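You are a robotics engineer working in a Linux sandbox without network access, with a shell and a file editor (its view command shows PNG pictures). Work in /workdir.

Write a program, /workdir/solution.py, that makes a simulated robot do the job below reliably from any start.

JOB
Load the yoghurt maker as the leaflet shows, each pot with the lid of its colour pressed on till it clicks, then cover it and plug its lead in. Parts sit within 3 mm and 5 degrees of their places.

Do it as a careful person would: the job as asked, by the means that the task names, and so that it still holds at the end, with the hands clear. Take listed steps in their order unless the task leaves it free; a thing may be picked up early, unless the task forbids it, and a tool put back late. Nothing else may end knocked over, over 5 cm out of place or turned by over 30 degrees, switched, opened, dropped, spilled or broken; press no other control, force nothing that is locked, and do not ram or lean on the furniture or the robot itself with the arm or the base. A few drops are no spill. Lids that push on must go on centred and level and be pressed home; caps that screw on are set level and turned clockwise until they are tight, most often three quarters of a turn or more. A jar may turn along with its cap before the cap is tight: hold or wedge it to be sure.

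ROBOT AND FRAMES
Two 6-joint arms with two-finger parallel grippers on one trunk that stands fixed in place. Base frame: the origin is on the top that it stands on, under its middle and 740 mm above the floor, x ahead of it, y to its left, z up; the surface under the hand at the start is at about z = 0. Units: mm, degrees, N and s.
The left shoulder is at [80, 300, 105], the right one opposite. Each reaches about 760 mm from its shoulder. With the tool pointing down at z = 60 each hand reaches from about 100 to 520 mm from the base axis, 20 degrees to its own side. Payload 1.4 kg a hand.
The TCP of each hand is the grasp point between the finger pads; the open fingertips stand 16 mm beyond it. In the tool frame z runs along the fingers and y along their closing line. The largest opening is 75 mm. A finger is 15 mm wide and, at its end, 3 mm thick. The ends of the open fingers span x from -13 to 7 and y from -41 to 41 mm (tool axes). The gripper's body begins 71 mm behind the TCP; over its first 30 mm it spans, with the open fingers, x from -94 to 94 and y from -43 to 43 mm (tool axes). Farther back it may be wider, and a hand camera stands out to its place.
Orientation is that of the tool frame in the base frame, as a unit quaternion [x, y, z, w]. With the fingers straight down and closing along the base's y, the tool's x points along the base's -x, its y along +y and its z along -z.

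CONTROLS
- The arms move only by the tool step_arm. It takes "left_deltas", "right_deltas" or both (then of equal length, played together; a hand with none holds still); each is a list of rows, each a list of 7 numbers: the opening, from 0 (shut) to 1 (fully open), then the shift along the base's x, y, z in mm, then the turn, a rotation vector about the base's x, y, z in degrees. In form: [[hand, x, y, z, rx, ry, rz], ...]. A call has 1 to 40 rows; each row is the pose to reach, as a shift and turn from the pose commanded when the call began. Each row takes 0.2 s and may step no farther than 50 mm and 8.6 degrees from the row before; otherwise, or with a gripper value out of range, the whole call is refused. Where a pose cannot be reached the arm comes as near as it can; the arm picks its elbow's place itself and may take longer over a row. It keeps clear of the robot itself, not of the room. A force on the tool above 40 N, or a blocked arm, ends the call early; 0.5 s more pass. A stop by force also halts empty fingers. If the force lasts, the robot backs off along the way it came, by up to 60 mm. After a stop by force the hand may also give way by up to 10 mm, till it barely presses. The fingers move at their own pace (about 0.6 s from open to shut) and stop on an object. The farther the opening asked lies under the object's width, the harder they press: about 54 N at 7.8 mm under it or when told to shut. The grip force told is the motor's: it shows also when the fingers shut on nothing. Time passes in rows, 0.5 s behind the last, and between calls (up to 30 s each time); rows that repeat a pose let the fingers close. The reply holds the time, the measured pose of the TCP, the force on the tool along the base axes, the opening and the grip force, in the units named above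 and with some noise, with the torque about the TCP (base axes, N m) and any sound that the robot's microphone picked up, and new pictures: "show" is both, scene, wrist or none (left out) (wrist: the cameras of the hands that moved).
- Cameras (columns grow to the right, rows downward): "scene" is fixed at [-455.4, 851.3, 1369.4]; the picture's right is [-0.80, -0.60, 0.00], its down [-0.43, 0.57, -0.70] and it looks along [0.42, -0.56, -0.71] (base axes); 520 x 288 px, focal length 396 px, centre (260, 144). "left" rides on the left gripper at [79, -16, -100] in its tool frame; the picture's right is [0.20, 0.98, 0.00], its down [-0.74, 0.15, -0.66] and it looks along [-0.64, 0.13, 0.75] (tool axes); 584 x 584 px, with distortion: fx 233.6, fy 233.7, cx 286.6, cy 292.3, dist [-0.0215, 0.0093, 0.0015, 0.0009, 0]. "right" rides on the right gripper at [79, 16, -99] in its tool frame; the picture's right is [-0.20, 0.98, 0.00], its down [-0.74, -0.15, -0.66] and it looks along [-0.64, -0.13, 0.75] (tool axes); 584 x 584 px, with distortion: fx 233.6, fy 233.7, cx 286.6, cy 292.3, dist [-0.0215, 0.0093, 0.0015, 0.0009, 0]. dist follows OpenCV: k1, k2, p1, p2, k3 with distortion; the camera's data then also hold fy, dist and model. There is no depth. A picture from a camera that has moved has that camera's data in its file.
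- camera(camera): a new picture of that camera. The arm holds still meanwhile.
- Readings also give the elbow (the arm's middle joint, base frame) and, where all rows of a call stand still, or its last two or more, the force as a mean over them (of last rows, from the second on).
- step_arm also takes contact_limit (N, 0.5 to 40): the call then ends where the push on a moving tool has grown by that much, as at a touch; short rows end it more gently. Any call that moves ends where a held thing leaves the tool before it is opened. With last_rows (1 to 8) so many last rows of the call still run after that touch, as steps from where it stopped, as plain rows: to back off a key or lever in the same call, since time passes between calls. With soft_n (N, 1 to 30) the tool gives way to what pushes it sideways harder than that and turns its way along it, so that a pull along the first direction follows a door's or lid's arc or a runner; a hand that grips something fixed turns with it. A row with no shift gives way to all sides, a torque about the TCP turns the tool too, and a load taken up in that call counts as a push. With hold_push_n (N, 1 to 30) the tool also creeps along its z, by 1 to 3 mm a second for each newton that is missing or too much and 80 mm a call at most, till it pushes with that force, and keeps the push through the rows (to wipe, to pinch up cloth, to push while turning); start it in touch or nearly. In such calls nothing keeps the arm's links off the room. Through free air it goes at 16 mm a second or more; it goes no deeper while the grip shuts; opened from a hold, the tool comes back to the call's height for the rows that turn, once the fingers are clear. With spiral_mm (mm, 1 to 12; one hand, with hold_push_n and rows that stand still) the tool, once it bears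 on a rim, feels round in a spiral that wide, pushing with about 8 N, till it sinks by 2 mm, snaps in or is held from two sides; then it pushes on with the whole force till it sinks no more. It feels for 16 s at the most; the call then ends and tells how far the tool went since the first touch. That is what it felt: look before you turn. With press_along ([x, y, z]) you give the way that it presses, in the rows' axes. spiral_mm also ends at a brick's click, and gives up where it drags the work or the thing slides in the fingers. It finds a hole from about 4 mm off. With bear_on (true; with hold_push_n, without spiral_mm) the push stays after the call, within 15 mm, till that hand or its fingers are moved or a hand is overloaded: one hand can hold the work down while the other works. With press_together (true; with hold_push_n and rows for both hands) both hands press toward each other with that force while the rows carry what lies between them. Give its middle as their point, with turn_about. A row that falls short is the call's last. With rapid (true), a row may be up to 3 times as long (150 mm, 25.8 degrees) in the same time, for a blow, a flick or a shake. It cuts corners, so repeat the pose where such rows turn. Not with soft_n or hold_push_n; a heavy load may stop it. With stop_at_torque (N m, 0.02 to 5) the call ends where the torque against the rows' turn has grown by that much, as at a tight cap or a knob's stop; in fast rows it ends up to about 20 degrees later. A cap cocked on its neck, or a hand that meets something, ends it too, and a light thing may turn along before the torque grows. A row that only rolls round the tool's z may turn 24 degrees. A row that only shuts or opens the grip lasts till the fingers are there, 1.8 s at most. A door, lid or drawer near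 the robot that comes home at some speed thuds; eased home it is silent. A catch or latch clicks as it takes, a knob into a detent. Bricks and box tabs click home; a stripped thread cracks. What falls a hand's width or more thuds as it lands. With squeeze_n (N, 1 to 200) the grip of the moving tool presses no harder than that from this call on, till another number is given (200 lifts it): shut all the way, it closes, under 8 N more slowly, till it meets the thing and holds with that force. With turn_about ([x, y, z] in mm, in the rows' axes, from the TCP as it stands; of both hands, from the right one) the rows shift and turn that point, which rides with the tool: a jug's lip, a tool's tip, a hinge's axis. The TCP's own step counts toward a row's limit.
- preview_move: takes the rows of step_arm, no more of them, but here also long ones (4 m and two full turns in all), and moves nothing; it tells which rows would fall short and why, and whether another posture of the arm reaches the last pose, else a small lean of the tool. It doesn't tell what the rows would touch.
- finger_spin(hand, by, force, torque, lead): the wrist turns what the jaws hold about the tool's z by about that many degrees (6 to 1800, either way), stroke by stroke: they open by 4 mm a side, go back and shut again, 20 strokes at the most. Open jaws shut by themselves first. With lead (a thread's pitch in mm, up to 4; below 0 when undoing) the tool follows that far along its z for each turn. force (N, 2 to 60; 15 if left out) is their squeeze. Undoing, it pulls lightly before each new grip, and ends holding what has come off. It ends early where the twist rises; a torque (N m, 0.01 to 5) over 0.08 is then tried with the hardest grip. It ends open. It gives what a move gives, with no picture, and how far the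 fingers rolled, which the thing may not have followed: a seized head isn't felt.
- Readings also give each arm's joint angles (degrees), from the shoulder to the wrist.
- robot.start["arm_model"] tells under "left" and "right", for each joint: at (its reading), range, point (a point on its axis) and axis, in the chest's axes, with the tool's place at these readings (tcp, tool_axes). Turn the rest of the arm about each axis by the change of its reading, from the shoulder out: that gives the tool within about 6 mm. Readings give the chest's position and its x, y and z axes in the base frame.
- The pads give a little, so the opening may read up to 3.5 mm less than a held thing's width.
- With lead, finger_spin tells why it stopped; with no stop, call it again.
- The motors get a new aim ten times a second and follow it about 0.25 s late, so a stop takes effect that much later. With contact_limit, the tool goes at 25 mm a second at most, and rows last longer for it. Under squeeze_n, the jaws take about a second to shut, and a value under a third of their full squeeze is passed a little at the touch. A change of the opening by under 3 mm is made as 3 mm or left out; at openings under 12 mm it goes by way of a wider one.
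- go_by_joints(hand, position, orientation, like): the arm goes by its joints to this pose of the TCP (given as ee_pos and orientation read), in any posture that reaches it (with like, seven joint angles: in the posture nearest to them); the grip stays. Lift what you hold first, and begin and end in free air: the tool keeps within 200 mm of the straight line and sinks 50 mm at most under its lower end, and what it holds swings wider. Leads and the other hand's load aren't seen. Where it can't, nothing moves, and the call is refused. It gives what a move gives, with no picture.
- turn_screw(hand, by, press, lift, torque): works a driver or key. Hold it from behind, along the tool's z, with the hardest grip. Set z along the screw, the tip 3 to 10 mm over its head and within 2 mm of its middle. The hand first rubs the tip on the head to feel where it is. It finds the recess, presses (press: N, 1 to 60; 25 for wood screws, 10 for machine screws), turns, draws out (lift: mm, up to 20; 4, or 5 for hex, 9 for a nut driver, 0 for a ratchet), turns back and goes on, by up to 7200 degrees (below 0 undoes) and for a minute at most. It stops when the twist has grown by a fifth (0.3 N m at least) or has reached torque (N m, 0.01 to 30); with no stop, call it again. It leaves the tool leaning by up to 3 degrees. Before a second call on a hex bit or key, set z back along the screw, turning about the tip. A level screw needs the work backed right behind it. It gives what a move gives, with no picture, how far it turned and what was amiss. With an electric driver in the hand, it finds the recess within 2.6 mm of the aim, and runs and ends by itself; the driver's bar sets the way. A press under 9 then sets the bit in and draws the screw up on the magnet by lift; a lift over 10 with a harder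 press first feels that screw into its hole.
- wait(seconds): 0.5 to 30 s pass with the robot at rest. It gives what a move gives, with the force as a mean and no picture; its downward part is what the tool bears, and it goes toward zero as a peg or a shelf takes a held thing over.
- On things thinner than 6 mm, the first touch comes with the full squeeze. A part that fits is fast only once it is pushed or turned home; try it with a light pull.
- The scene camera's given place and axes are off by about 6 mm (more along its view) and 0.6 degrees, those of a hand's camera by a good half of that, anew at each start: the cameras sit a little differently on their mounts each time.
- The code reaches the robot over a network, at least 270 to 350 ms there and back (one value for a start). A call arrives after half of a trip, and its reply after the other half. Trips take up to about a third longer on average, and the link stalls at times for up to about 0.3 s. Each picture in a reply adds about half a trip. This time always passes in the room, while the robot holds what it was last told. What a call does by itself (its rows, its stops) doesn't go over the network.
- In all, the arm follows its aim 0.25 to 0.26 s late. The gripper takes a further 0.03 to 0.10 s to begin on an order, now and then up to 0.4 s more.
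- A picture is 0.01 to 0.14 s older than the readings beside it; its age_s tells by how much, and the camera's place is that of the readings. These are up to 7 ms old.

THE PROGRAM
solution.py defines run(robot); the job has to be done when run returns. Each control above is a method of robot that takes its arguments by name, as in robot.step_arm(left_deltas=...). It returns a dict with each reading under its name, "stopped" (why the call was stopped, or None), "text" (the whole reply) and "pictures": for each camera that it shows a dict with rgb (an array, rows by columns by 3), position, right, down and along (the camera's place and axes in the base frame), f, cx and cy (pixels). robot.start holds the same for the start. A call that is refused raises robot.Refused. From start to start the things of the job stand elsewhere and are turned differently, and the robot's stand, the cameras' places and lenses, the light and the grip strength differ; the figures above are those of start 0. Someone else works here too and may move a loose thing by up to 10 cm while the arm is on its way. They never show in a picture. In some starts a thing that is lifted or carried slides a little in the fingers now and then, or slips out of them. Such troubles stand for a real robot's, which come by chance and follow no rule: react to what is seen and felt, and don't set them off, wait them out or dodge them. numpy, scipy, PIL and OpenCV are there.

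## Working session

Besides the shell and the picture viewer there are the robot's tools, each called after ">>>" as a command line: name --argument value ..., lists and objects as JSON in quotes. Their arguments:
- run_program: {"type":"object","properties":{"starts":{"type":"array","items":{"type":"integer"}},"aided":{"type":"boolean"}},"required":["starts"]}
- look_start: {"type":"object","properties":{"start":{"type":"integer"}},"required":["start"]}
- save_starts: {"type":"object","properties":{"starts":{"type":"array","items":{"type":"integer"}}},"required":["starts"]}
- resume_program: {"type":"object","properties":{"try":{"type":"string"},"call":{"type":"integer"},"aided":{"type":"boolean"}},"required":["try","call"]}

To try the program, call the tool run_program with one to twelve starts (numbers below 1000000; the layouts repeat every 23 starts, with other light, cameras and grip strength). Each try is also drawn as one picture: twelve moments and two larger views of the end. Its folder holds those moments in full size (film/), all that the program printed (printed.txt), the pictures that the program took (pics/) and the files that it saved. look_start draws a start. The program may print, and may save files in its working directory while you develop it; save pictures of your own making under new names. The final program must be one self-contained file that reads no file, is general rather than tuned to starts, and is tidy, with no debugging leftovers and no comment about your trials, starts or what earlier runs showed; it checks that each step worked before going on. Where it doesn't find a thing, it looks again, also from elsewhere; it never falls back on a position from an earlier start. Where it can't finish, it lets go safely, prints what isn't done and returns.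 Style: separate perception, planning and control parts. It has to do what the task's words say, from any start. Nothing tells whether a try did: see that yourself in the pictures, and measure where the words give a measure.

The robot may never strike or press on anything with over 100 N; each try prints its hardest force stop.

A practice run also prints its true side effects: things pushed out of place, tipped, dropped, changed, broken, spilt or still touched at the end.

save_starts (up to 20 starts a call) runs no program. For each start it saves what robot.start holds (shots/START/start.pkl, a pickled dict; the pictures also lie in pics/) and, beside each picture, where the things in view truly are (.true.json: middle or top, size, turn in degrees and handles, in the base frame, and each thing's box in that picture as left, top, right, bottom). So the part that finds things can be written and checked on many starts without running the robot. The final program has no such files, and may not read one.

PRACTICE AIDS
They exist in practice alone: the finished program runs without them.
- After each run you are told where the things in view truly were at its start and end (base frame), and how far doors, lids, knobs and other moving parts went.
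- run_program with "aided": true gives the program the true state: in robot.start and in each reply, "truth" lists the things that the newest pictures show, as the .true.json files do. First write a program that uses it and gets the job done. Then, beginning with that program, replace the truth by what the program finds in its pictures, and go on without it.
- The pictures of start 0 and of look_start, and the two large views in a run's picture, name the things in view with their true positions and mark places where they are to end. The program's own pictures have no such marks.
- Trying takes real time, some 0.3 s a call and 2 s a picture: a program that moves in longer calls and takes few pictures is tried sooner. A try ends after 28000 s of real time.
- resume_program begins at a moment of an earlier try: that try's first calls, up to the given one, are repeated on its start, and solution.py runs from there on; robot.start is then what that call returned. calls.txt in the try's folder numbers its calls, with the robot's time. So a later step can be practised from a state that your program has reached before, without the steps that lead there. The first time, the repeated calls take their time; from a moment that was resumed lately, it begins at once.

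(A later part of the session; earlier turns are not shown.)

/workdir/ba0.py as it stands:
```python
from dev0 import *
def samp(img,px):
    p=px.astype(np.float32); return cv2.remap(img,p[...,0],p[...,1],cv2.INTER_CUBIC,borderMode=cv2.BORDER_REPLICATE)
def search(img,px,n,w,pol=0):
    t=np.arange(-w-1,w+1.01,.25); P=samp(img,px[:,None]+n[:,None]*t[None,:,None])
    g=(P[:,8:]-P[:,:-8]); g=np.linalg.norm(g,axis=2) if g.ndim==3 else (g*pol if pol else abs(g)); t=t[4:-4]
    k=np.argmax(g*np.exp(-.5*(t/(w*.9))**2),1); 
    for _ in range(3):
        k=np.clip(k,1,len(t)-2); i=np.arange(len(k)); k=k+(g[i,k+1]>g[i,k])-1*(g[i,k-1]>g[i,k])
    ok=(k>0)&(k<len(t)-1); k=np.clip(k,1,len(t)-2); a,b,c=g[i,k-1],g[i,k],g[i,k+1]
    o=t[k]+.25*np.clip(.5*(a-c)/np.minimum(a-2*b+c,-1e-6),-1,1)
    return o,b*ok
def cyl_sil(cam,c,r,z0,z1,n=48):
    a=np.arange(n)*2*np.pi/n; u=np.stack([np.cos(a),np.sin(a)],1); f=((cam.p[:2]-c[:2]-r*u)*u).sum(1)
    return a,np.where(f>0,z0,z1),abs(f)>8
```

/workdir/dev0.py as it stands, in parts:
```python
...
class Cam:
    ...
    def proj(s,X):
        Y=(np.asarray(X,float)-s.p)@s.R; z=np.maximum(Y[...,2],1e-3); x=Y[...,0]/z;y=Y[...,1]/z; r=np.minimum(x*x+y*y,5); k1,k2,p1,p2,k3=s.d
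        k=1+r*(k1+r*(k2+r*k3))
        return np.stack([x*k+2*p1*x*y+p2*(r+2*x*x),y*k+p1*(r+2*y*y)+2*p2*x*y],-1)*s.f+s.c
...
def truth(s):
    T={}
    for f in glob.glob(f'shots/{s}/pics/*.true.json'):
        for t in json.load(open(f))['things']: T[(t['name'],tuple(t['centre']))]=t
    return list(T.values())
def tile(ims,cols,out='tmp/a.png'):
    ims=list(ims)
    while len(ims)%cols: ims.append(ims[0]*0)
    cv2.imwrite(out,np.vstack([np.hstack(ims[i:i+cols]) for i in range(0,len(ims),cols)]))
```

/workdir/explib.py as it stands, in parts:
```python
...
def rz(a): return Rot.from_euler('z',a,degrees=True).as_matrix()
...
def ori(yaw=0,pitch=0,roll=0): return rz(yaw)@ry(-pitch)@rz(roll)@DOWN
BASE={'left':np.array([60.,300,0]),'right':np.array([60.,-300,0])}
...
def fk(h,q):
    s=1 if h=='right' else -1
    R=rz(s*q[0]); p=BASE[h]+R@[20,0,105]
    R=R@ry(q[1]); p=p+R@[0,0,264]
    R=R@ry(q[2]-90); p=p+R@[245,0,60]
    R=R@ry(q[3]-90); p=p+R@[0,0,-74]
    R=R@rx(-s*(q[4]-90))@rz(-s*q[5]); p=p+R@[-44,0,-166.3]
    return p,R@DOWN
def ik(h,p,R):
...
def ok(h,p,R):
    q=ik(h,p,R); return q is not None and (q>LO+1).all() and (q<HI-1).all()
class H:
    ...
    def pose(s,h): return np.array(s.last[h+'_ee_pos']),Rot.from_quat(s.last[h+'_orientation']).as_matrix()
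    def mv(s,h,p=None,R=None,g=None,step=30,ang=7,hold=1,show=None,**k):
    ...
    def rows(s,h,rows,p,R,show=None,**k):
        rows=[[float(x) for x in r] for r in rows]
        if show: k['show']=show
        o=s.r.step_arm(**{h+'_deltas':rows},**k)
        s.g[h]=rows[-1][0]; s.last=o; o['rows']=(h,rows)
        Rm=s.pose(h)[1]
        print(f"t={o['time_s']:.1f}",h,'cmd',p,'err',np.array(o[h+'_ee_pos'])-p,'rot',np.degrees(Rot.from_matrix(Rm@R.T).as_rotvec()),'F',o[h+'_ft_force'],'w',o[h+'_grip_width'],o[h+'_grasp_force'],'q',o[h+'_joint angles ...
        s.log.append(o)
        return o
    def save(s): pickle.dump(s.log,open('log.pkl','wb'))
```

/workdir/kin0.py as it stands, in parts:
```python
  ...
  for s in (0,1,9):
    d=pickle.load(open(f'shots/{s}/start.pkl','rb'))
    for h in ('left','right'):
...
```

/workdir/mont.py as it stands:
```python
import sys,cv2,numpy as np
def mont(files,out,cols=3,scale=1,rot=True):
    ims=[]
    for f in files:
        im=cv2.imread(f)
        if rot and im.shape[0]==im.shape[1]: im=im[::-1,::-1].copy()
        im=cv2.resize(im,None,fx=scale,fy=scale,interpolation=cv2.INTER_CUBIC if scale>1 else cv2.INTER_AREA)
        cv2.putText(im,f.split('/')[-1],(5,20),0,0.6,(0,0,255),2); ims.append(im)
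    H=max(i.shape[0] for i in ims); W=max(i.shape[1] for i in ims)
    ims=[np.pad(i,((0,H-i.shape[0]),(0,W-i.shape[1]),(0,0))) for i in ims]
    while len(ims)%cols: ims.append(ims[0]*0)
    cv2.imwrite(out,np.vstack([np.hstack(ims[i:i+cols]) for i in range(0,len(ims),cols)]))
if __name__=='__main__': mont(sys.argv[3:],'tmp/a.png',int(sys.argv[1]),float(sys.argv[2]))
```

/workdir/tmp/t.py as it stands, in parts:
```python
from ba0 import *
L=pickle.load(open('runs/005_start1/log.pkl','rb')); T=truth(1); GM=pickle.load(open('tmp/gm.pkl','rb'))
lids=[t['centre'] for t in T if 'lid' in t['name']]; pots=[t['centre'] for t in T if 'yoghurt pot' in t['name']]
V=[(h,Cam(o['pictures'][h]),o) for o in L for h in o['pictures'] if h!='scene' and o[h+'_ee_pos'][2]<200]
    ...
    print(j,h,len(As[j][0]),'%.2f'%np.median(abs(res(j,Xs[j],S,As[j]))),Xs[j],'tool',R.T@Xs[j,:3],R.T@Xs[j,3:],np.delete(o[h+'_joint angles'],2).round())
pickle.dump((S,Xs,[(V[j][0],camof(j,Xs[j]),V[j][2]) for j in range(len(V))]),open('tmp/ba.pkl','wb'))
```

```bash
cd /workdir; cat > tmp/t2.py <<'E'
from ba0 import *
S,Xs,V=pickle.load(open('tmp/ba.pkl','rb')); GM=pickle.load(open('tmp/gm.pkl','rb')); T=truth(1)
lids=[t['centre'] for t in T if 'lid' in t['name']]; pots=[t['centre'] for t in T if 'yoghurt pot' in t['name']]
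def sweep(cs,rs,zs,maxd,side=None):
    acc=np.zeros((len(zs),len(rs))); cnt=np.zeros_like(acc)
    for j,(h,cam,o) in enumerate(V):
        if j in (1,22,23,24): continue
        im=cv2.GaussianBlur(cam.rgb.astype(np.float32),(0,0),.5)
        g=np.sqrt((cv2.Sobel(im,-1,1,0)**2+cv2.Sobel(im,-1,0,1)**2).sum(2)); g=np.sqrt(g); ok=(~GM[h]).astype(np.float32); ok[[0,-1]]=0; ok[:,[0,-1]]=0
        for c in cs:
            for a in np.arange(0,6.28,.1):
                u=np.array([np.cos(a),np.sin(a),0]); X=np.array([c[0],c[1],0])+rs[None,:,None]*u+zs[:,None,None]*np.array([0,0,1.])
                m=X.mean((0,1))
                if np.linalg.norm(m-cam.p)>maxd or (m-cam.p)@cam.R[:,2]<40: continue
                px=cam.proj(X); w=samp(ok,px)>.99; acc+=samp(g,px)*w; cnt+=w
    A=acc/np.maximum(cnt,1); A=(A-A.min())/(A.max()-A.min()); im=cv2.applyColorMap((A*255).astype(np.uint8),cv2.COLORMAP_TURBO)[::-1]
    im=cv2.resize(im,None,fx=3,fy=3,interpolation=cv2.INTER_CUBIC); im=np.pad(im,((max(0,900-len(im)),0),(0,10),(0,0)))[-900:].copy()
    for r in range(0,130,5):
        x=int((r-rs[0])*12+1)
        if 0<=x<im.shape[1]: cv2.line(im,(x,0),(x,900),(255,255,255)); cv2.putText(im,str(r),(x,12),0,.45,(255,255,255))
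    for z in range(0,100,5):
        y=int(898-(z-zs[0])*12); cv2.line(im,(0,y),(900,y),(255,255,255)); cv2.putText(im,str(z),(0,y-2),0,.45,(255,255,255))
    return im
A=np.arange
W=[S[:2]+(k<6)*72*np.array([np.cos(np.radians(90+60*k)),np.sin(np.radians(90+60*k))]) for k in range(7)]
cv2.imwrite('tmp/a.png',np.hstack([sweep([S[:2]],A(95,125,.25),A(-3,65,.25),260),sweep(W,A(18,40,.25),A(-3,65,.25),260),sweep(lids,A(15,35,.25),A(-3,30,.25),260),sweep(pots,A(14,35,.25),A(-3,72,.25),280)]))
from explib import fk
def model(h,q,x):
    p,R=fk(h,q+x[:6]); p=p+R@x[6:9]+x[12:15]; return p,R@Rot.from_rotvec(np.radians(x[9:12])).as_matrix()
J=[j for j in range(2,19)]
def F(x,pri):
    r=[]
    for j in J:
        h,c,o=V[j]; q=np.delete(o[h+'_joint angles'],2); p0,R0=fk(h,q); p,R=model(h,q,x)
        r.append(np.r_[p-p0-Xs[j,:3],(np.degrees(Rot.from_matrix(R@R0.T).as_rotvec())-Xs[j,3:])*3])
    return np.r_[np.ravel(r),x/pri]
for b in (.01,5):
    pri=np.r_[[5]*6,[4]*3,[.5]*3,[b]*3]; r=least_squares(F,np.zeros(15),args=(pri,)); print(r.x); print(r.fun[:-15].reshape(-1,6).std(0)/[1,1,1,3,3,3])
print(r.fun[:-15].reshape(-1,6)/[1,1,1,3,3,3])
E
time ./py tmp/t2.py
```

```text
[ 0.8 -0.2  0.2 -0.6  3.   2.8  3.2  2.2  2.7 -0.2 -0.4  0.  -0.   0.  -0. ]
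[1.2 1.8 0.9 0.4 0.4 0.4]
[ 0.5  0.2  0.6 -1.6  2.9  2.6  2.2  3.2  0.  -0.1 -0.4 -0.  -3.4  1.2  1.5]
[1.  1.2 0.9 0.4 0.4 0.4]
[[ 1.4 -0.9  0.7 -0.3  0.1 -0.6]
 [-1.1  0.2  0.4  0.2  0.3 -0.1]
 [-0.   1.4  0.4 -0.2  0.3 -0.3]
 [ 0.3  1.6 -0.3 -0.2  0.7 -0.5]
 [-2.2  0.6 -0.7  0.3 -0.4  0.1]
 [ 1.1  0.7  0.1 -0.2  0.6 -0.6]
 [ 0.6  2.1 -0.9 -0.5  0.3  0.2]
 [-0.8  1.2 -0.  -0.  -0.1  0.8]
 [-0.3 -1.3  1.   0.7 -0.4 -0. ]
 [ 0.6 -0.7 -0.2  0.2  0.5  0.2]
 [ 0.5 -0.  -0.7  0.1 -0.4 -0.1]
 [ 2.  -2.7 -2.7  1.3 -0.8  0.7]
 [-0.7  1.1  0.4  0.3  0.6  0.1]
 [ 0.2 -0.   0.9  0.1  0.2  0.1]
 [-0.2 -1.5  0.5 -0.4 -0.1 -0. ]
 [-0.8 -1.1 -0.  -0.3 -0.1 -0.1]
 [-0.4 -0.7  1.2 -0.1  0.2  0.1]]
real	0m30.739s
user	0m30.570s
sys	0m0.103s
```

View /workdir/tmp/a.png

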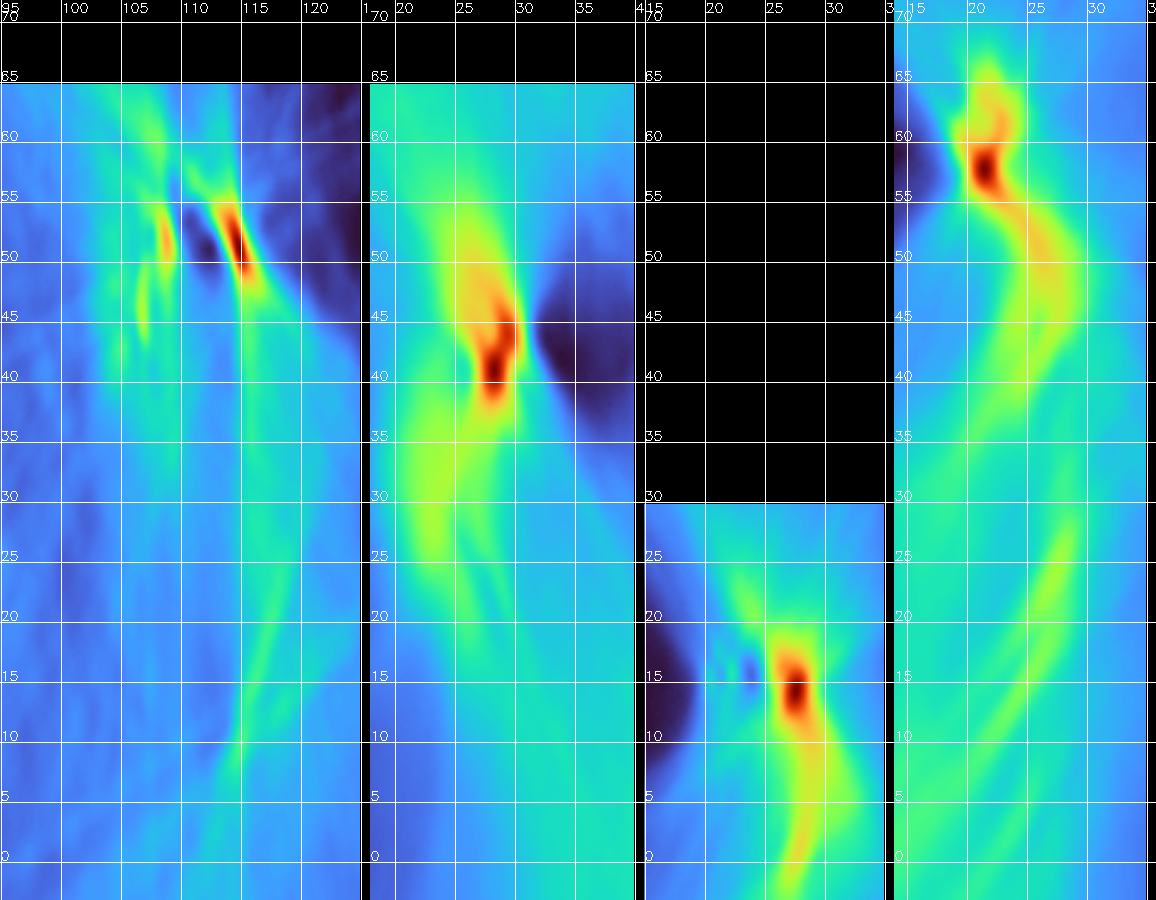

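```bash
cd /workdir; cat > tmp/main.py <<'E'
def run(robot):
    import builtins,sys
    h=H(robot); out=[]
    h.mv('right',[157,-537,150],ori(-45,5)); h.mv('right',[356,-300,140],ori(0,0))
    def raw(rows,show=None,**k):
        if show: k['show']=show
        o=robot.step_arm(right_deltas=[[1.]+[float(x) for x in r] for r in rows],**k); h.last=o; o['rows']=('right',rows); out.append(o); return o
    for ax in range(3):
        for st,n in ((1,7),(-1,14),(1,7)):
            for i in range(n):
                r=np.zeros(6); r[ax]=st; raw([r,r],show='wrist' if i==n-1 and n else None)
    rng=np.random.default_rng(0)
    for i in range(12):
        r=np.r_[rng.uniform(-15,15,3),rng.uniform(-2,2,3)]; raw([r,r]); raw([np.zeros(6)]); raw([-r,-r],show='wrist')
    pickle.dump(out,open('steps.pkl','wb'))
    h.mv('right',[330,-200,170],ori(20,20)); h.mv('right',[330,-110,170],ori(60,35,30))
    h.mv('left',[330,60,150],ori(-40,10)); h.mv('left',[330,40,130],ori(0,0))
    h.mv('right',[330,-90,180],ori(90,50),show='wrist')
    h.mv('left',g=0,hold=4); h.mv('right',show='wrist')
    h.mv('left',[330,40,130],ori(0,0,-90),g=1); h.mv('right',show='wrist')
    h.mv('left',g=0,hold=4); h.mv('right',show='wrist')
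    h.save()
E
cat explib.py tmp/main.py > solution.py; ./py -c "
from explib import *
for p,R in (([330,-200,170],ori(20,20)),([330,-110,170],ori(60,35,30)),([330,-90,180],ori(90,50))): print(ik('right',p,R))
for p,R in (([330,60,150],ori(-40,10)),([330,40,130],ori(0,0)),([330,40,130],ori(0,0,-90))): print(ik('left',p,R))"
```

```text
[20.3 -4.7 98.7 66.  90.1  0.3]
[ 33.6 -10.4 108.2  50.1  75.2 -52.1]
[ 22.3  -2.2 101.6  56.2  44.9 -57.4]
[41.6 20.9 73.1 76.  90.3  1.5]
[39.6 31.7 62.8 85.5 90.  39.6]
[ 48.4  31.4  63.2  85.4  90.  -41.6]
```

```bash
cd /workdir; sed -i 's/\[330,-90,180\],ori(90,50)/[330,-90,200],ori(90,55)/' tmp/main.py; sed -i 's/^        print(f"t=/        if VERB: print(f"t=/; s/^DOWN=/VERB=0\nDOWN=/' explib.py; cat explib.py tmp/main.py > solution.py
```

```text
(no output)
```

>>> run_program --starts '[1]'

```text
start 1: the program ran to its end; ended at 184 s after 132 calls; force stops 0; side effects: none; picture: runs/006_start1/film.png
truly, at the start (base frame, mm): yoghurt maker middle [352.0, -292.0, 26.0], turned -90.0 degrees; plain yoghurt pot middle [429.0, -564.0, 32.0], turned 51.0 degrees; damson yoghurt pot middle [263.0, -489.0, 32.0], turned 25.0 degrees; quince yoghurt pot middle [430.0, -472.0, 32.0], turned -16.0 degrees; damson yoghurt pot middle [538.0, -400.0, 32.0], turned -42.0 degrees; quince yoghurt pot middle [140.0, -585.0, 32.0], turned 128.0 degrees; damson yoghurt pot middle [405.0, -678.0, 32.0], turned -62.0 degrees; quince yoghurt pot middle [534.0, -484.0, 32.0], turned 98.0 degrees; clear cover middle [544.0, 38.0, 42.0], turned -92.0 degrees; white pot lid middle [363.0, 59.0, 8.0], turned -93.0 degrees; purple pot lid middle [136.0, 169.0, 8.0], turned -114.0 degrees; yellow pot lid middle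 [143.0, -206.0, 8.0], turned 25.0 degrees; purple pot lid middle [150.0, -69.0, 8.0], turned -96.0 degrees; yellow pot lid middle [234.0, -595.0, 8.0], turned 26.0 degrees; purple pot lid middle [293.0, -50.0, 8.0], turned -109.0 degrees; yellow pot lid middle [314.0, 162.0, 8.0], turned 149.0 degrees
truly, at the end (base frame, mm): yoghurt maker middle [352.0, -292.0, 26.0], turned -90.0 degrees; plain yoghurt pot middle [429.0, -564.0, 32.0], turned 51.0 degrees; damson yoghurt pot middle [263.0, -489.0, 32.0], turned 25.0 degrees; quince yoghurt pot middle [430.0, -472.0, 32.0], turned -16.0 degrees; damson yoghurt pot middle [538.0, -400.0, 32.0], turned -42.0 degrees; quince yoghurt pot middle [140.0, -585.0, 32.0], turned 128.0 degrees; clear cover middle [544.0, 38.0, 42.0], turned -92.0 degrees; white pot lid middle [363.0, 59.0, 8.0], turned -93.0 degrees; purple pot lid middle [136.0, 169.0, 8.0], turned -114.0 degrees; yellow pot lid middle [143.0, -206.0, 8.0], turned 25.0 degrees; purple pot lid middle [150.0, -69.0, 8.0], turned -96.0 degrees; yellow pot lid middle [234.0, -595.0, 8.0], turned 26.0 degrees; purple pot lid middle [293.0, -50.0, 8.0], turned -109.0 degrees; yellow pot lid middle [314.0, 162.0, 8.0], turned 149.0 degrees; lead plug middle [277.0, -120.0, 8.0], turned 90.0 degrees; black lead middle [619.0, -43.0, 14.0]
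UNREACH [331.6  40.5 130.6] [45.  35.  57.5 87.5 90.8 -8.2]
```

```bash
cd /workdir; R=$(ls -d runs/* | tail -1); cat > tmp/t.py <<E
from explib import *
np.set_printoptions(precision=2,suppress=True,linewidth=200)
L=pickle.load(open('$R/steps.pkl','rb'))
P=np.array([o['right_ee_pos'] for o in L]); Q=np.array([np.delete(o['right_joint angles'],2) for o in L])
C=np.cumsum([o['rows'][1][-1] for o in L],0)
for ax in range(3):
    s=slice(28*ax,28*ax+28); print('cmd',C[s,ax]); 
    for k in range(3): print('  ',k,(P[s,k]-[356,-300,140][k]).round(1))
# joint-space error between command and reading
p=np.array([356,-300,140.]);Rc=ori();E=[];dQ=[];q0=ik('right',p,Rc)
for o in L:
    r=np.array(o['rows'][1][-1]); p=p+r[:3]; Rc=Rot.from_rotvec(np.radians(r[3:])).as_matrix()@Rc; qc=ik('right',p,Rc)
    qm=ik('right',o['right_ee_pos'],Rot.from_quat(o['right_orientation']).as_matrix()); E.append(qm-qc); dQ.append(qc-q0); q0=qc
for i in range(84,108): print(dQ[i],E[i], L[i]['time_s'])
from dev0 import tile
M=pickle.load(open('$R/log.pkl','rb'))
ims=[cv2.resize((255*(o['pictures']['right']['rgb'][::-1,::-1,::-1][200:500,130:430]/255.)**.6).astype(np.uint8),None,fx=2,fy=2,interpolation=cv2.INTER_CUBIC) for o in M[1:] if o['pictures']]
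tile(ims[:3],3)
E
./py tmp/t.py
```

```text
cmd [ 1.  2.  3.  4.  5.  6.  7.  6.  5.  4.  3.  2.  1.  0. -1. -2. -3. -4. -5. -6. -7. -6. -5. -4. -3. -2. -1.  0.]
   0 [ 3.1  3.5  4.5  5.3  7.1  7.2  7.2  7.2  4.4  3.3  2.2  2.1  0.3 -1.1 -2.1 -2.2 -2.7 -5.1 -5.1 -6.2 -7.2 -7.3 -6.6 -5.2 -4.  -2.6 -0.8  0.7]
   1 [ 0.1  0.3 -0.1 -0.2  0.   0.3  0.3  0.3  0.5  0.  -0.3 -0.1  0.5  0.2 -0.1 -0.1 -0.4  0.4  0.4  0.1 -0.2 -0.2  0.   0.2  0.3  0.1  0.1 -0.3]
   2 [ 1.   1.   0.9  0.8  2.   1.8  1.7  1.7 -0.3  0.2 -0.5 -0.1 -0.5 -0.5  0.   0.   0.4  0.2  0.2 -0.2  0.2  0.2  0.9  1.   1.4  1.5  1.4  1.6]
cmd [ 1.  2.  3.  4.  5.  6.  7.  6.  5.  4.  3.  2.  1.  0. -1. -2. -3. -4. -5. -6. -7. -6. -5. -4. -3. -2. -1.  0.]
   0 [ 0.7  0.4  0.3 -0.3 -0.2 -0.3  0.7  0.7  0.5  0.8  0.8  0.8  1.2  1.4  1.3  1.3  1.3  0.7  0.9  0.7  0.9  0.9  0.9  1.   1.   0.9  1.3  1.2]
   1 [ 0.6  1.3  2.6  4.   4.8  6.   6.6  6.3  5.1  4.   3.4  3.4  1.7  0.5  0.  -1.  -1.5 -3.  -3.6 -4.5 -5.3 -4.9 -4.1 -4.  -2.9 -2.  -1.3 -0.5]
   2 [1.5 1.1 1.3 0.7 0.6 1.  1.  1.1 1.2 1.2 1.3 1.3 1.3 1.3 1.5 1.2 1.5 0.9 0.9 0.9 0.9 0.9 1.1 1.  1.  1.2 1.  1.2]
cmd [ 1.  2.  3.  4.  5.  6.  7.  6.  5.  4.  3.  2.  1.  0. -1. -2. -3. -4. -5. -6. -7. -6. -5. -4. -3. -2. -1.  0.]
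   0 [ 1.2  2.1  2.5  1.2  1.2  1.4  2.   2.1  0.8  0.4 -0.3 -0.9 -0.6 -0.7 -1.  -0.8 -1.1 -0.2 -0.6 -0.7 -1.  -0.1  0.   0.8  1.3  0.9  1.2  0.7]
   1 [-0.4 -0.7 -0.2 -0.1 -0.5 -0.3 -0.1  0.  -0.4 -0.1  0.   0.   0.3  0.2  0.1 -0.4 -0.4 -0.1  0.1 -0.4 -0.2  0.1  0.2  0.4  0.3  0.   0.4  0.1]
   2 [ 1.6  2.4  3.7  4.   5.   5.3  8.   7.8  6.3  5.4  4.6  3.   1.6  0.3 -0.8 -1.5 -2.9 -2.9 -4.  -4.6 -7.1 -5.9 -5.7 -4.5 -3.7 -3.2 -1.4 -0.9]
[ 0.    1.92  0.91 -1.61  1.95 -1.63] [-0.16 -0.17 -0.15  0.57 -0.68  1.02] 116.5
[0. 0. 0. 0. 0. 0.] [-0.21 -0.19 -0.12  0.45 -0.68  0.97] 117.6
[-0.   -1.92 -0.91  1.61 -1.95  1.63] [-0.22  0.3  -0.06 -0.24  0.   -0.1 ] 118.9
[ 0.04  1.93 -2.53  1.83 -1.76  2.01] [-0.2  -0.1  -0.1  -0.26  0.15 -0.24] 120.3
[0. 0. 0. 0. 0. 0.] [-0.19 -0.03 -0.26 -0.17  0.03  0.  ] 121.4
[-0.04 -1.93  2.53 -1.83  1.76 -2.01] [-0.29  0.29 -0.35  0.63 -0.92  0.85] 122.8
[-1.63  4.1  -6.66  3.97  1.34 -1.78] [-0.09 -0.48  0.39 -0.77 -0.64  0.98] 124.2
[0. 0. 0. 0. 0. 0.] [-0.11 -0.38  0.19 -0.44 -0.63  0.85] 125.3
[ 1.63 -4.1   6.66 -3.97 -1.34  1.78] [-0.46  0.19  0.02  0.25  0.12 -0.23] 126.6
[ 0.43 -0.88  4.47 -2.9   1.5  -0.15] [-0.33  0.14  0.27 -0.07 -0.81 -0.09] 128.0
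[0. 0. 0. 0. 0. 0.] [-0.31  0.15  0.27 -0.19 -0.7  -0.07] 129.1
[-0.43  0.88 -4.47  2.9  -1.5   0.15] [-0.05 -0.22  0.26 -0.84  0.23  0.18] 130.3
[-1.42  1.96 -5.79  4.63 -1.9  -2.04] [-0.24 -0.22  0.09 -0.74  0.18  0.72] 131.8
[0. 0. 0. 0. 0. 0.] [-0.26 -0.04 -0.15 -0.45  0.07  0.69] 132.9
[ 1.42 -1.96  5.79 -4.63  1.9   2.04] [-0.53  0.37 -0.36  0.46 -1.03 -0.42] 134.1
[-1.07  1.25  0.91 -2.05 -0.88 -0.32] [-0.31  0.16 -0.65  0.73 -0.03  0.08] 135.6
[0. 0. 0. 0. 0. 0.] [-0.29  0.07 -0.53  0.59 -0.03  0.09] 136.7
[ 1.07 -1.25 -0.91  2.05  0.88  0.32] [-0.41  0.36 -0.02 -0.33 -0.8  -0.29] 138.0
[ 2.15  0.57 -3.65  3.39  0.56  2.86] [-0.47 -0.17  0.4  -0.67 -0.9  -0.61] 139.4
[0. 0. 0. 0. 0. 0.] [-0.43 -0.15  0.37 -0.55 -0.9  -0.23] 140.5
[-2.15 -0.57  3.65 -3.39 -0.56 -2.86] [-0.25  0.36 -0.45  0.66 -0.35  1.13] 141.8
[-1.52 -0.4   1.08 -1.72 -1.59 -2.  ] [-0.09  0.47 -0.51  0.53  0.21  1.08] 143.3
[0. 0. 0. 0. 0. 0.] [-0.16  0.39 -0.39  0.4   0.09  1.01] 144.4
[ 1.52  0.4  -1.08  1.72  1.59  2.  ] [-0.51  0.08  0.   -0.54 -0.92 -0.39] 145.7
```

View /workdir/tmp/a.png

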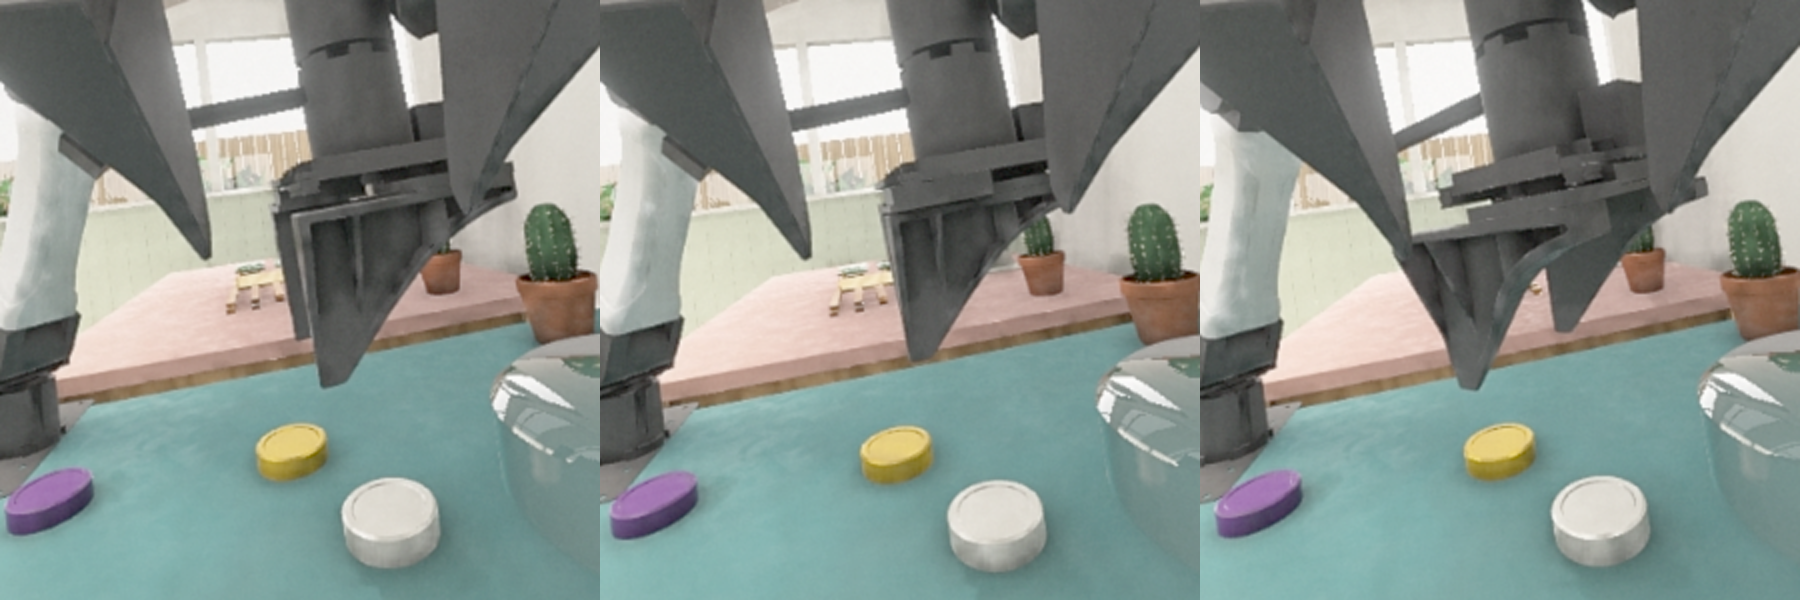

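```bash
cd /workdir
cat > tmp/main.py <<'E'
def cyl(h,az,r,z,t):
    s=1 if h=='left' else -1
    return BASE[h]+rz(s*az)@[r,0,z],ori(s*az,t)
def run(robot):
    h=H(robot)
    def both(tl,show=None):
        rows={}
        T={a:cyl(a,*tl[a]) for a in tl}; P={a:h.pose(a) for a in tl}
        Q={a:(ik(a,*P[a]),ik(a,*T[a])) for a in tl}
        n=int(max(abs(Q[a][1]-Q[a][0]).max()/5.5 for a in tl))+2
        for a in tl:
            rows[a+'_deltas']=[]
            for i in list(range(1,n+1))+[n]:
                p,R=fk(a,Q[a][0]+(Q[a][1]-Q[a][0])*i/n)
                rows[a+'_deltas'].append([1.]+list(map(float,np.r_[p-P[a][0],np.degrees(Rot.from_matrix(R@P[a][1].T).as_rotvec())])))
        if show: rows['show']=show
        o=robot.step_arm(**rows); h.last=o; h.log.append(o)
        if o['stopped'] or 'reach' in o['text']: print(tl,o['stopped'],[l for l in o['text'].split('\n') if 'reach' in l])
    def cur(a):
        d=h.pose(a)[0]-BASE[a]; return np.degrees(np.arctan2(d[1],d[0]))*(1 if a=='left' else -1),np.hypot(d[0],d[1])
    both({a:(*cur(a),200,15) for a in ('left','right')})
    for az,r,z,t in ((75,200,250,22),(30,200,250,22),(-15,200,250,22),(-55,170,250,22),(-60,170,165,3),(0,190,165,3),(60,190,165,3)):
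        both({a:(az,r,z,t) for a in ('left','right')},'wrist')
    h.save()
E
cat explib.py tmp/main.py > solution.py; ./py -c "
from solution import *
for a in ((75,200,250,22),(-55,170,250,22),(-60,170,165,3),(0,190,165,3),(0,340,200,15)): print(ik('left',*cyl('left',*a)))"
```

```text
[-75.  -18.3  90.1  86.3  90.    0. ]
[ 55.  -23.9  93.2  88.8  90.    0. ]
[ 60.  -14.6 107.7  83.9  90.   -0. ]
[ -0.  -10.3 104.4  82.9  90.    0. ]
[-0.  13.5 71.3 80.2 90.   0. ]
```

>>> run_program --starts '[0,21,12,6]' --aided true

```text
start 0: the program ran to its end; ended at 28 s after 8 calls; force stops 0; side effects: none; picture: runs/007_start0/film.png
truly, at the start (base frame, mm): yoghurt maker middle [265.0, -302.0, 26.0], turned -8.0 degrees; plain yoghurt pot middle [523.0, -390.0, 32.0], turned -179.0 degrees; damson yoghurt pot middle [516.0, -531.0, 32.0], turned 77.0 degrees; quince yoghurt pot middle [536.0, -301.0, 32.0], turned -174.0 degrees; damson yoghurt pot middle [256.0, -509.0, 32.0], turned -35.0 degrees; quince yoghurt pot middle [398.0, -483.0, 32.0], turned -178.0 degrees; damson yoghurt pot middle [325.0, -618.0, 32.0], turned -151.0 degrees; quince yoghurt pot middle [450.0, -658.0, 32.0], turned 9.0 degrees; clear cover middle [532.0, 22.0, 42.0], turned -87.0 degrees; white pot lid middle [115.0, -119.0, 8.0], turned 88.0 degrees; purple pot lid middle [136.0, 213.0, 8.0], turned 157.0 degrees; yellow pot lid middle [340.0, -21.0, 8.0], turned 10.0 degrees; purple pot lid middle [272.0, 75.0, 8.0], turned 78.0 degrees; yellow pot lid middle [157.0, -634.0, 8.0], turned 173.0 degrees; purple pot lid middle [459.0, -210.0, 8.0], turned -87.0 degrees; yellow pot lid middle [350.0, 219.0, 8.0], turned -57.0 degrees
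truly, at the end (base frame, mm): yoghurt maker middle [265.0, -302.0, 26.0], turned -8.0 degrees; plain yoghurt pot middle [523.0, -390.0, 32.0], turned -179.0 degrees; damson yoghurt pot middle [516.0, -531.0, 32.0], turned 77.0 degrees; quince yoghurt pot middle [536.0, -301.0, 32.0], turned -174.0 degrees; damson yoghurt pot middle [256.0, -509.0, 32.0], turned -35.0 degrees; quince yoghurt pot middle [398.0, -483.0, 32.0], turned -178.0 degrees; damson yoghurt pot middle [325.0, -618.0, 32.0], turned -151.0 degrees; quince yoghurt pot middle [450.0, -658.0, 32.0], turned 9.0 degrees; clear cover middle [532.0, 22.0, 42.0], turned -87.0 degrees; white pot lid middle [115.0, -119.0, 8.0], turned 88.0 degrees; yellow pot lid middle [340.0, -21.0, 8.0], turned 10.0 degrees; yellow pot lid middle [157.0, -634.0, 8.0], turned 173.0 degrees; purple pot lid middle [459.0, -210.0, 8.0], turned -87.0 degrees; lead plug middle [277.0, -120.0, 8.0], turned 90.0 degrees
{'left': (-55, 170, 250, 22), 'right': (-55, 170, 250, 22)} None ['left hand out of reach, approached as far as the arm can: row 8 (row 8: joint 4 at its end (1 is at the shoulder); short by 14.0 mm and 4.0 degrees)', 'right hand out of reach, approached as far as the arm can: row 8 (row 8: joint 4 at its end (1 is at the shoulder); short by 8.0 mm and 2.0 degrees)']

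start 21: the program ran to its end; ended at 26 s after 8 calls; force stops 0; side effects: none; picture: runs/007_start21/film.png
truly, at the start (base frame, mm): yoghurt maker middle [467.0, 180.0, 26.0], turned -135.0 degrees; plain yoghurt pot middle [53.0, 83.0, 32.0], turned -61.0 degrees; damson yoghurt pot middle [271.0, -87.0, 32.0], turned -143.0 degrees; quince yoghurt pot middle [285.0, 92.0, 32.0], turned -144.0 degrees; damson yoghurt pot middle [433.0, -77.0, 32.0], turned 6.0 degrees; quince yoghurt pot middle [236.0, 235.0, 32.0], turned -4.0 degrees; damson yoghurt pot middle [358.0, -12.0, 32.0], turned -144.0 degrees; quince yoghurt pot middle [169.0, -11.0, 32.0], turned -74.0 degrees; clear cover middle [813.0, 287.0, 42.0], turned -133.0 degrees; white pot lid middle [593.0, 423.0, 8.0], turned -141.0 degrees; purple pot lid middle [698.0, 405.0, 8.0], turned -66.0 degrees; yellow pot lid middle [504.0, 452.0, 8.0], turned 144.0 degrees; purple pot lid middle [370.0, 408.0, 8.0], turned 143.0 degrees; yellow pot lid middle [142.0, -139.0, 8.0], turned -126.0 degrees; purple pot lid middle [426.0, 554.0, 8.0], turned -51.0 degrees; yellow pot lid middle [756.0, 509.0, 8.0], turned -95.0 degrees
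truly, at the end (base frame, mm): yoghurt maker middle [467.0, 180.0, 26.0], turned -135.0 degrees; plain yoghurt pot middle [53.0, 83.0, 32.0], turned -61.0 degrees; damson yoghurt pot middle [271.0, -87.0, 32.0], turned -143.0 degrees; quince yoghurt pot middle [285.0, 92.0, 32.0], turned -144.0 degrees; damson yoghurt pot middle [433.0, -77.0, 32.0], turned 6.0 degrees; quince yoghurt pot middle [236.0, 235.0, 32.0], turned -4.0 degrees; damson yoghurt pot middle [358.0, -12.0, 32.0], turned -144.0 degrees; quince yoghurt pot middle [169.0, -11.0, 32.0], turned -74.0 degrees; clear cover middle [813.0, 287.0, 42.0], turned -133.0 degrees; white pot lid middle [593.0, 423.0, 8.0], turned -141.0 degrees; purple pot lid middle [698.0, 405.0, 8.0], turned -66.0 degrees; yellow pot lid middle [504.0, 452.0, 8.0], turned 144.0 degrees; purple pot lid middle [370.0, 408.0, 8.0], turned 143.0 degrees; yellow pot lid middle [142.0, -139.0, 8.0], turned -126.0 degrees; purple pot lid middle [426.0, 554.0, 8.0], turned -51.0 degrees; yellow pot lid middle [756.0, 509.0, 8.0], turned -95.0 degrees
{'left': (-55, 170, 250, 22), 'right': (-55, 170, 250, 22)} None ['left hand out of reach, approached as far as the arm can: row 8 (row 8: joint 4 at its end (1 is at the shoulder); short by 14.0 mm and 4.0 degrees)', 'right hand out of reach, approached as far as the arm can: row 8 (row 8: joint 4 at its end (1 is at the shoulder); short by 14.0 mm and 4.0 degrees)']

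start 12: the program ran to its end; ended at 26 s after 8 calls; force stops 0; side effects: none; picture: runs/007_start12/film.png
truly, at the start (base frame, mm): yoghurt maker middle [375.0, 252.0, 26.0], turned 89.0 degrees; plain yoghurt pot middle [506.0, 68.0, 32.0], turned 91.0 degrees; damson yoghurt pot middle [174.0, 257.0, 32.0], turned 162.0 degrees; quince yoghurt pot middle [238.0, 43.0, 32.0], turned 152.0 degrees; damson yoghurt pot middle [393.0, 63.0, 32.0], turned -155.0 degrees; quince yoghurt pot middle [88.0, 137.0, 32.0], turned -119.0 degrees; damson yoghurt pot middle [416.0, -188.0, 32.0], turned -125.0 degrees; quince yoghurt pot middle [449.0, -20.0, 32.0], turned 91.0 degrees; clear cover middle [491.0, 586.0, 42.0], turned -87.0 degrees; white pot lid middle [233.0, 635.0, 8.0], turned -91.0 degrees; purple pot lid middle [208.0, 795.0, 8.0], turned -47.0 degrees; yellow pot lid middle [122.0, 501.0, 8.0], turned -63.0 degrees; purple pot lid middle [5.0, 604.0, 8.0], turned -144.0 degrees; yellow pot lid middle [120.0, -155.0, 8.0], turned 103.0 degrees; purple pot lid middle [298.0, 498.0, 8.0], turned -75.0 degrees; yellow pot lid middle [359.0, 792.0, 8.0], turned -147.0 degrees
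truly, at the end (base frame, mm): yoghurt maker middle [375.0, 252.0, 26.0], turned 89.0 degrees; damson yoghurt pot middle [174.0, 257.0, 32.0], turned 162.0 degrees; quince yoghurt pot middle [238.0, 43.0, 32.0], turned 152.0 degrees; damson yoghurt pot middle [393.0, 63.0, 32.0], turned -155.0 degrees; quince yoghurt pot middle [88.0, 137.0, 32.0], turned -119.0 degrees; clear cover middle [491.0, 586.0, 42.0], turned -87.0 degrees; white pot lid middle [233.0, 635.0, 8.0], turned -91.0 degrees; purple pot lid middle [208.0, 795.0, 8.0], turned -47.0 degrees; yellow pot lid middle [122.0, 501.0, 8.0], turned -63.0 degrees; purple pot lid middle [5.0, 604.0, 8.0], turned -144.0 degrees; yellow pot lid middle [120.0, -155.0, 8.0], turned 103.0 degrees; purple pot lid middle [298.0, 498.0, 8.0], turned -75.0 degrees; yellow pot lid middle [359.0, 792.0, 8.0], turned -147.0 degrees; lead plug middle [227.0, 430.0, 8.0], turned 90.0 degrees; black lead middle [569.0, 507.0, 14.0]
{'left': (-55, 170, 250, 22), 'right': (-55, 170, 250, 22)} None ['right hand out of reach, approached as far as the arm can: row 8 (row 8: joint 4 at its end (1 is at the shoulder); short by 14.0 mm and 5.0 degrees)']

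start 6: the program ran to its end; ended at 27 s after 8 calls; force stops 0; side effects: none; picture: runs/007_start6/film.png
truly, at the start (base frame, mm): yoghurt maker middle [251.0, -349.0, 26.0], turned 4.0 degrees; plain yoghurt pot middle [519.0, -483.0, 32.0], turned -106.0 degrees; damson yoghurt pot middle [400.0, -583.0, 32.0], turned 59.0 degrees; quince yoghurt pot middle [76.0, -630.0, 32.0], turned 101.0 degrees; damson yoghurt pot middle [443.0, -339.0, 32.0], turned -161.0 degrees; quince yoghurt pot middle [78.0, -534.0, 32.0], turned 92.0 degrees; damson yoghurt pot middle [537.0, -594.0, 32.0], turned -151.0 degrees; quince yoghurt pot middle [296.0, -528.0, 32.0], turned -86.0 degrees; clear cover middle [513.0, 72.0, 42.0], turned -85.0 degrees; white pot lid middle [317.0, 225.0, 8.0], turned -96.0 degrees; purple pot lid middle [257.0, 79.0, 8.0], turned -85.0 degrees; yellow pot lid middle [346.0, 120.0, 8.0], turned 19.0 degrees; purple pot lid middle [75.0, 100.0, 8.0], turned 120.0 degrees; yellow pot lid middle [403.0, -679.0, 8.0], turned 48.0 degrees; yellow pot lid middle [56.0, -102.0, 8.0], turned -35.0 degrees; cactus middle [645.0, 290.0, 81.0], turned -56.0 degrees
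truly, at the end (base frame, mm): yoghurt maker middle [251.0, -349.0, 26.0], turned 4.0 degrees; plain yoghurt pot middle [519.0, -483.0, 32.0], turned -106.0 degrees; damson yoghurt pot middle [400.0, -583.0, 32.0], turned 59.0 degrees; quince yoghurt pot middle [76.0, -630.0, 32.0], turned 101.0 degrees; damson yoghurt pot middle [443.0, -339.0, 32.0], turned -161.0 degrees; quince yoghurt pot middle [78.0, -534.0, 32.0], turned 92.0 degrees; damson yoghurt pot middle [537.0, -594.0, 32.0], turned -151.0 degrees; quince yoghurt pot middle [296.0, -528.0, 32.0], turned -86.0 degrees; clear cover middle [513.0, 72.0, 42.0], turned -85.0 degrees; white pot lid middle [317.0, 225.0, 8.0], turned -96.0 degrees; yellow pot lid middle [346.0, 120.0, 8.0], turned 19.0 degrees; purple pot lid middle [75.0, 100.0, 8.0], turned 120.0 degrees; yellow pot lid middle [403.0, -679.0, 8.0], turned 48.0 degrees; yellow pot lid middle [56.0, -102.0, 8.0], turned -35.0 degrees
{'left': (-55, 170, 250, 22), 'right': (-55, 170, 250, 22)} None ['left hand out of reach, approached as far as the arm can: row 7 (row 7: joint 4 at its end (1 is at the shoulder); short by 7.0 mm and 2.0 degrees)', 'right hand out of reach, approached as far as the arm can: row 7 (row 7: joint 4 at its end (1 is at the shoulder); short by 14.0 mm and 4.0 degrees)']
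```

```bash
cd /workdir; ls runs
```

```text
002_start1
004_start1
005_start1
006_start1
007_start0
007_start12
007_start21
007_start6
```

```bash
cd /workdir; cat > tmp/t.py <<'E'
from dev0 import *
ims=[]
L=pickle.load(open('runs/007_start21/log.pkl','rb'))
for h in ('left','right'):
    for o in L[2:]: ims.append(cv2.resize(o['pictures'][h]['rgb'][::-1,::-1,::-1],(340,340),interpolation=cv2.INTER_AREA))
L=pickle.load(open('runs/007_start0/log.pkl','rb'))
ims.append(cv2.resize(L[7]['pictures']['right']['rgb'][::-1,::-1,::-1],(340,340),interpolation=cv2.INTER_AREA))
tile(ims,5)
E
./py tmp/t.py
```

```text
(no output)
```

View /workdir/tmp/a.png

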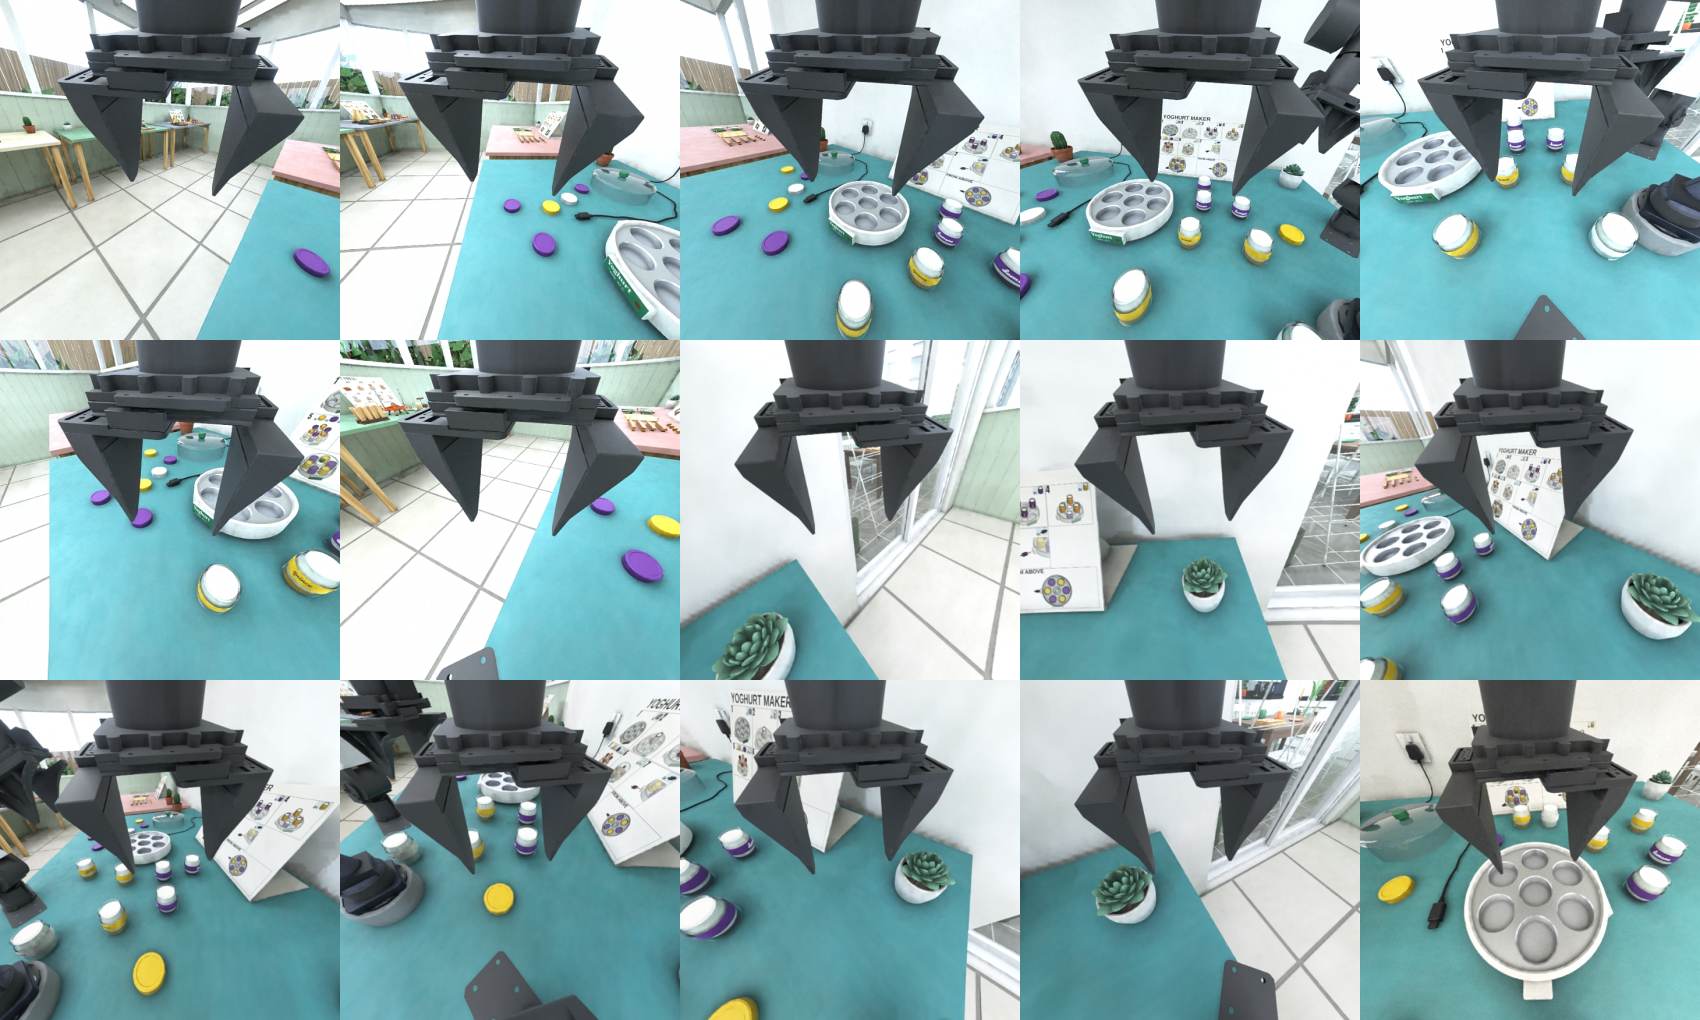

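```bash
cd /workdir; cat > tmp/t.py <<'E'
from dev0 import *
im=cv2.imread('runs/005_start1/pics/005_right.png'); x0,y0,s=90,240,4
im=(255*(im/255.)**.55).astype(np.uint8)[y0:584,x0:500]; im=cv2.resize(im,None,fx=s,fy=s,interpolation=cv2.INTER_CUBIC)
for x in range(100,500,20): X=int((x-x0+.5)*s); cv2.line(im,(X,0),(X,2000),(255,0,0)); cv2.putText(im,str(x),(X,12),0,.45,(0,0,255))
for y in range(240,584,20): Y=int((y-y0+.5)*s); cv2.line(im,(0,Y),(2000,Y),(255,0,0)); cv2.putText(im,str(y),(0,Y-2),0,.45,(0,0,255))
cv2.imwrite('tmp/a.png',im)
from explib import *
for s in (1,2):
  d=pickle.load(open(f'shots/{s}/start.pkl','rb'))
  for h in ('left','right'):
    c=Cam(d['pictures'][h]); R=Rot.from_quat(d[h+'_orientation']).as_matrix(); np.set_printoptions(precision=3); print(h,R.T@(c.p-d[h+'_ee_pos']),(R.T@c.R).T.ravel())
E
./py tmp/t.py
```

```text
left [ 79.002 -15.817 -98.981] [ 0.203  0.979 -0.001 -0.738  0.153 -0.657 -0.643  0.134  0.754]
right [ 78.364  16.222 -99.557] [-0.204  0.979 -0.    -0.739 -0.154 -0.656 -0.642 -0.134  0.755]
left [ 77.839 -16.166 -98.571] [ 0.204  0.979  0.001 -0.739  0.154 -0.656 -0.642  0.133  0.755]
right [ 78.959  15.617 -99.653] [-0.203  0.979  0.001 -0.739 -0.152 -0.656 -0.643 -0.134  0.754]
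```

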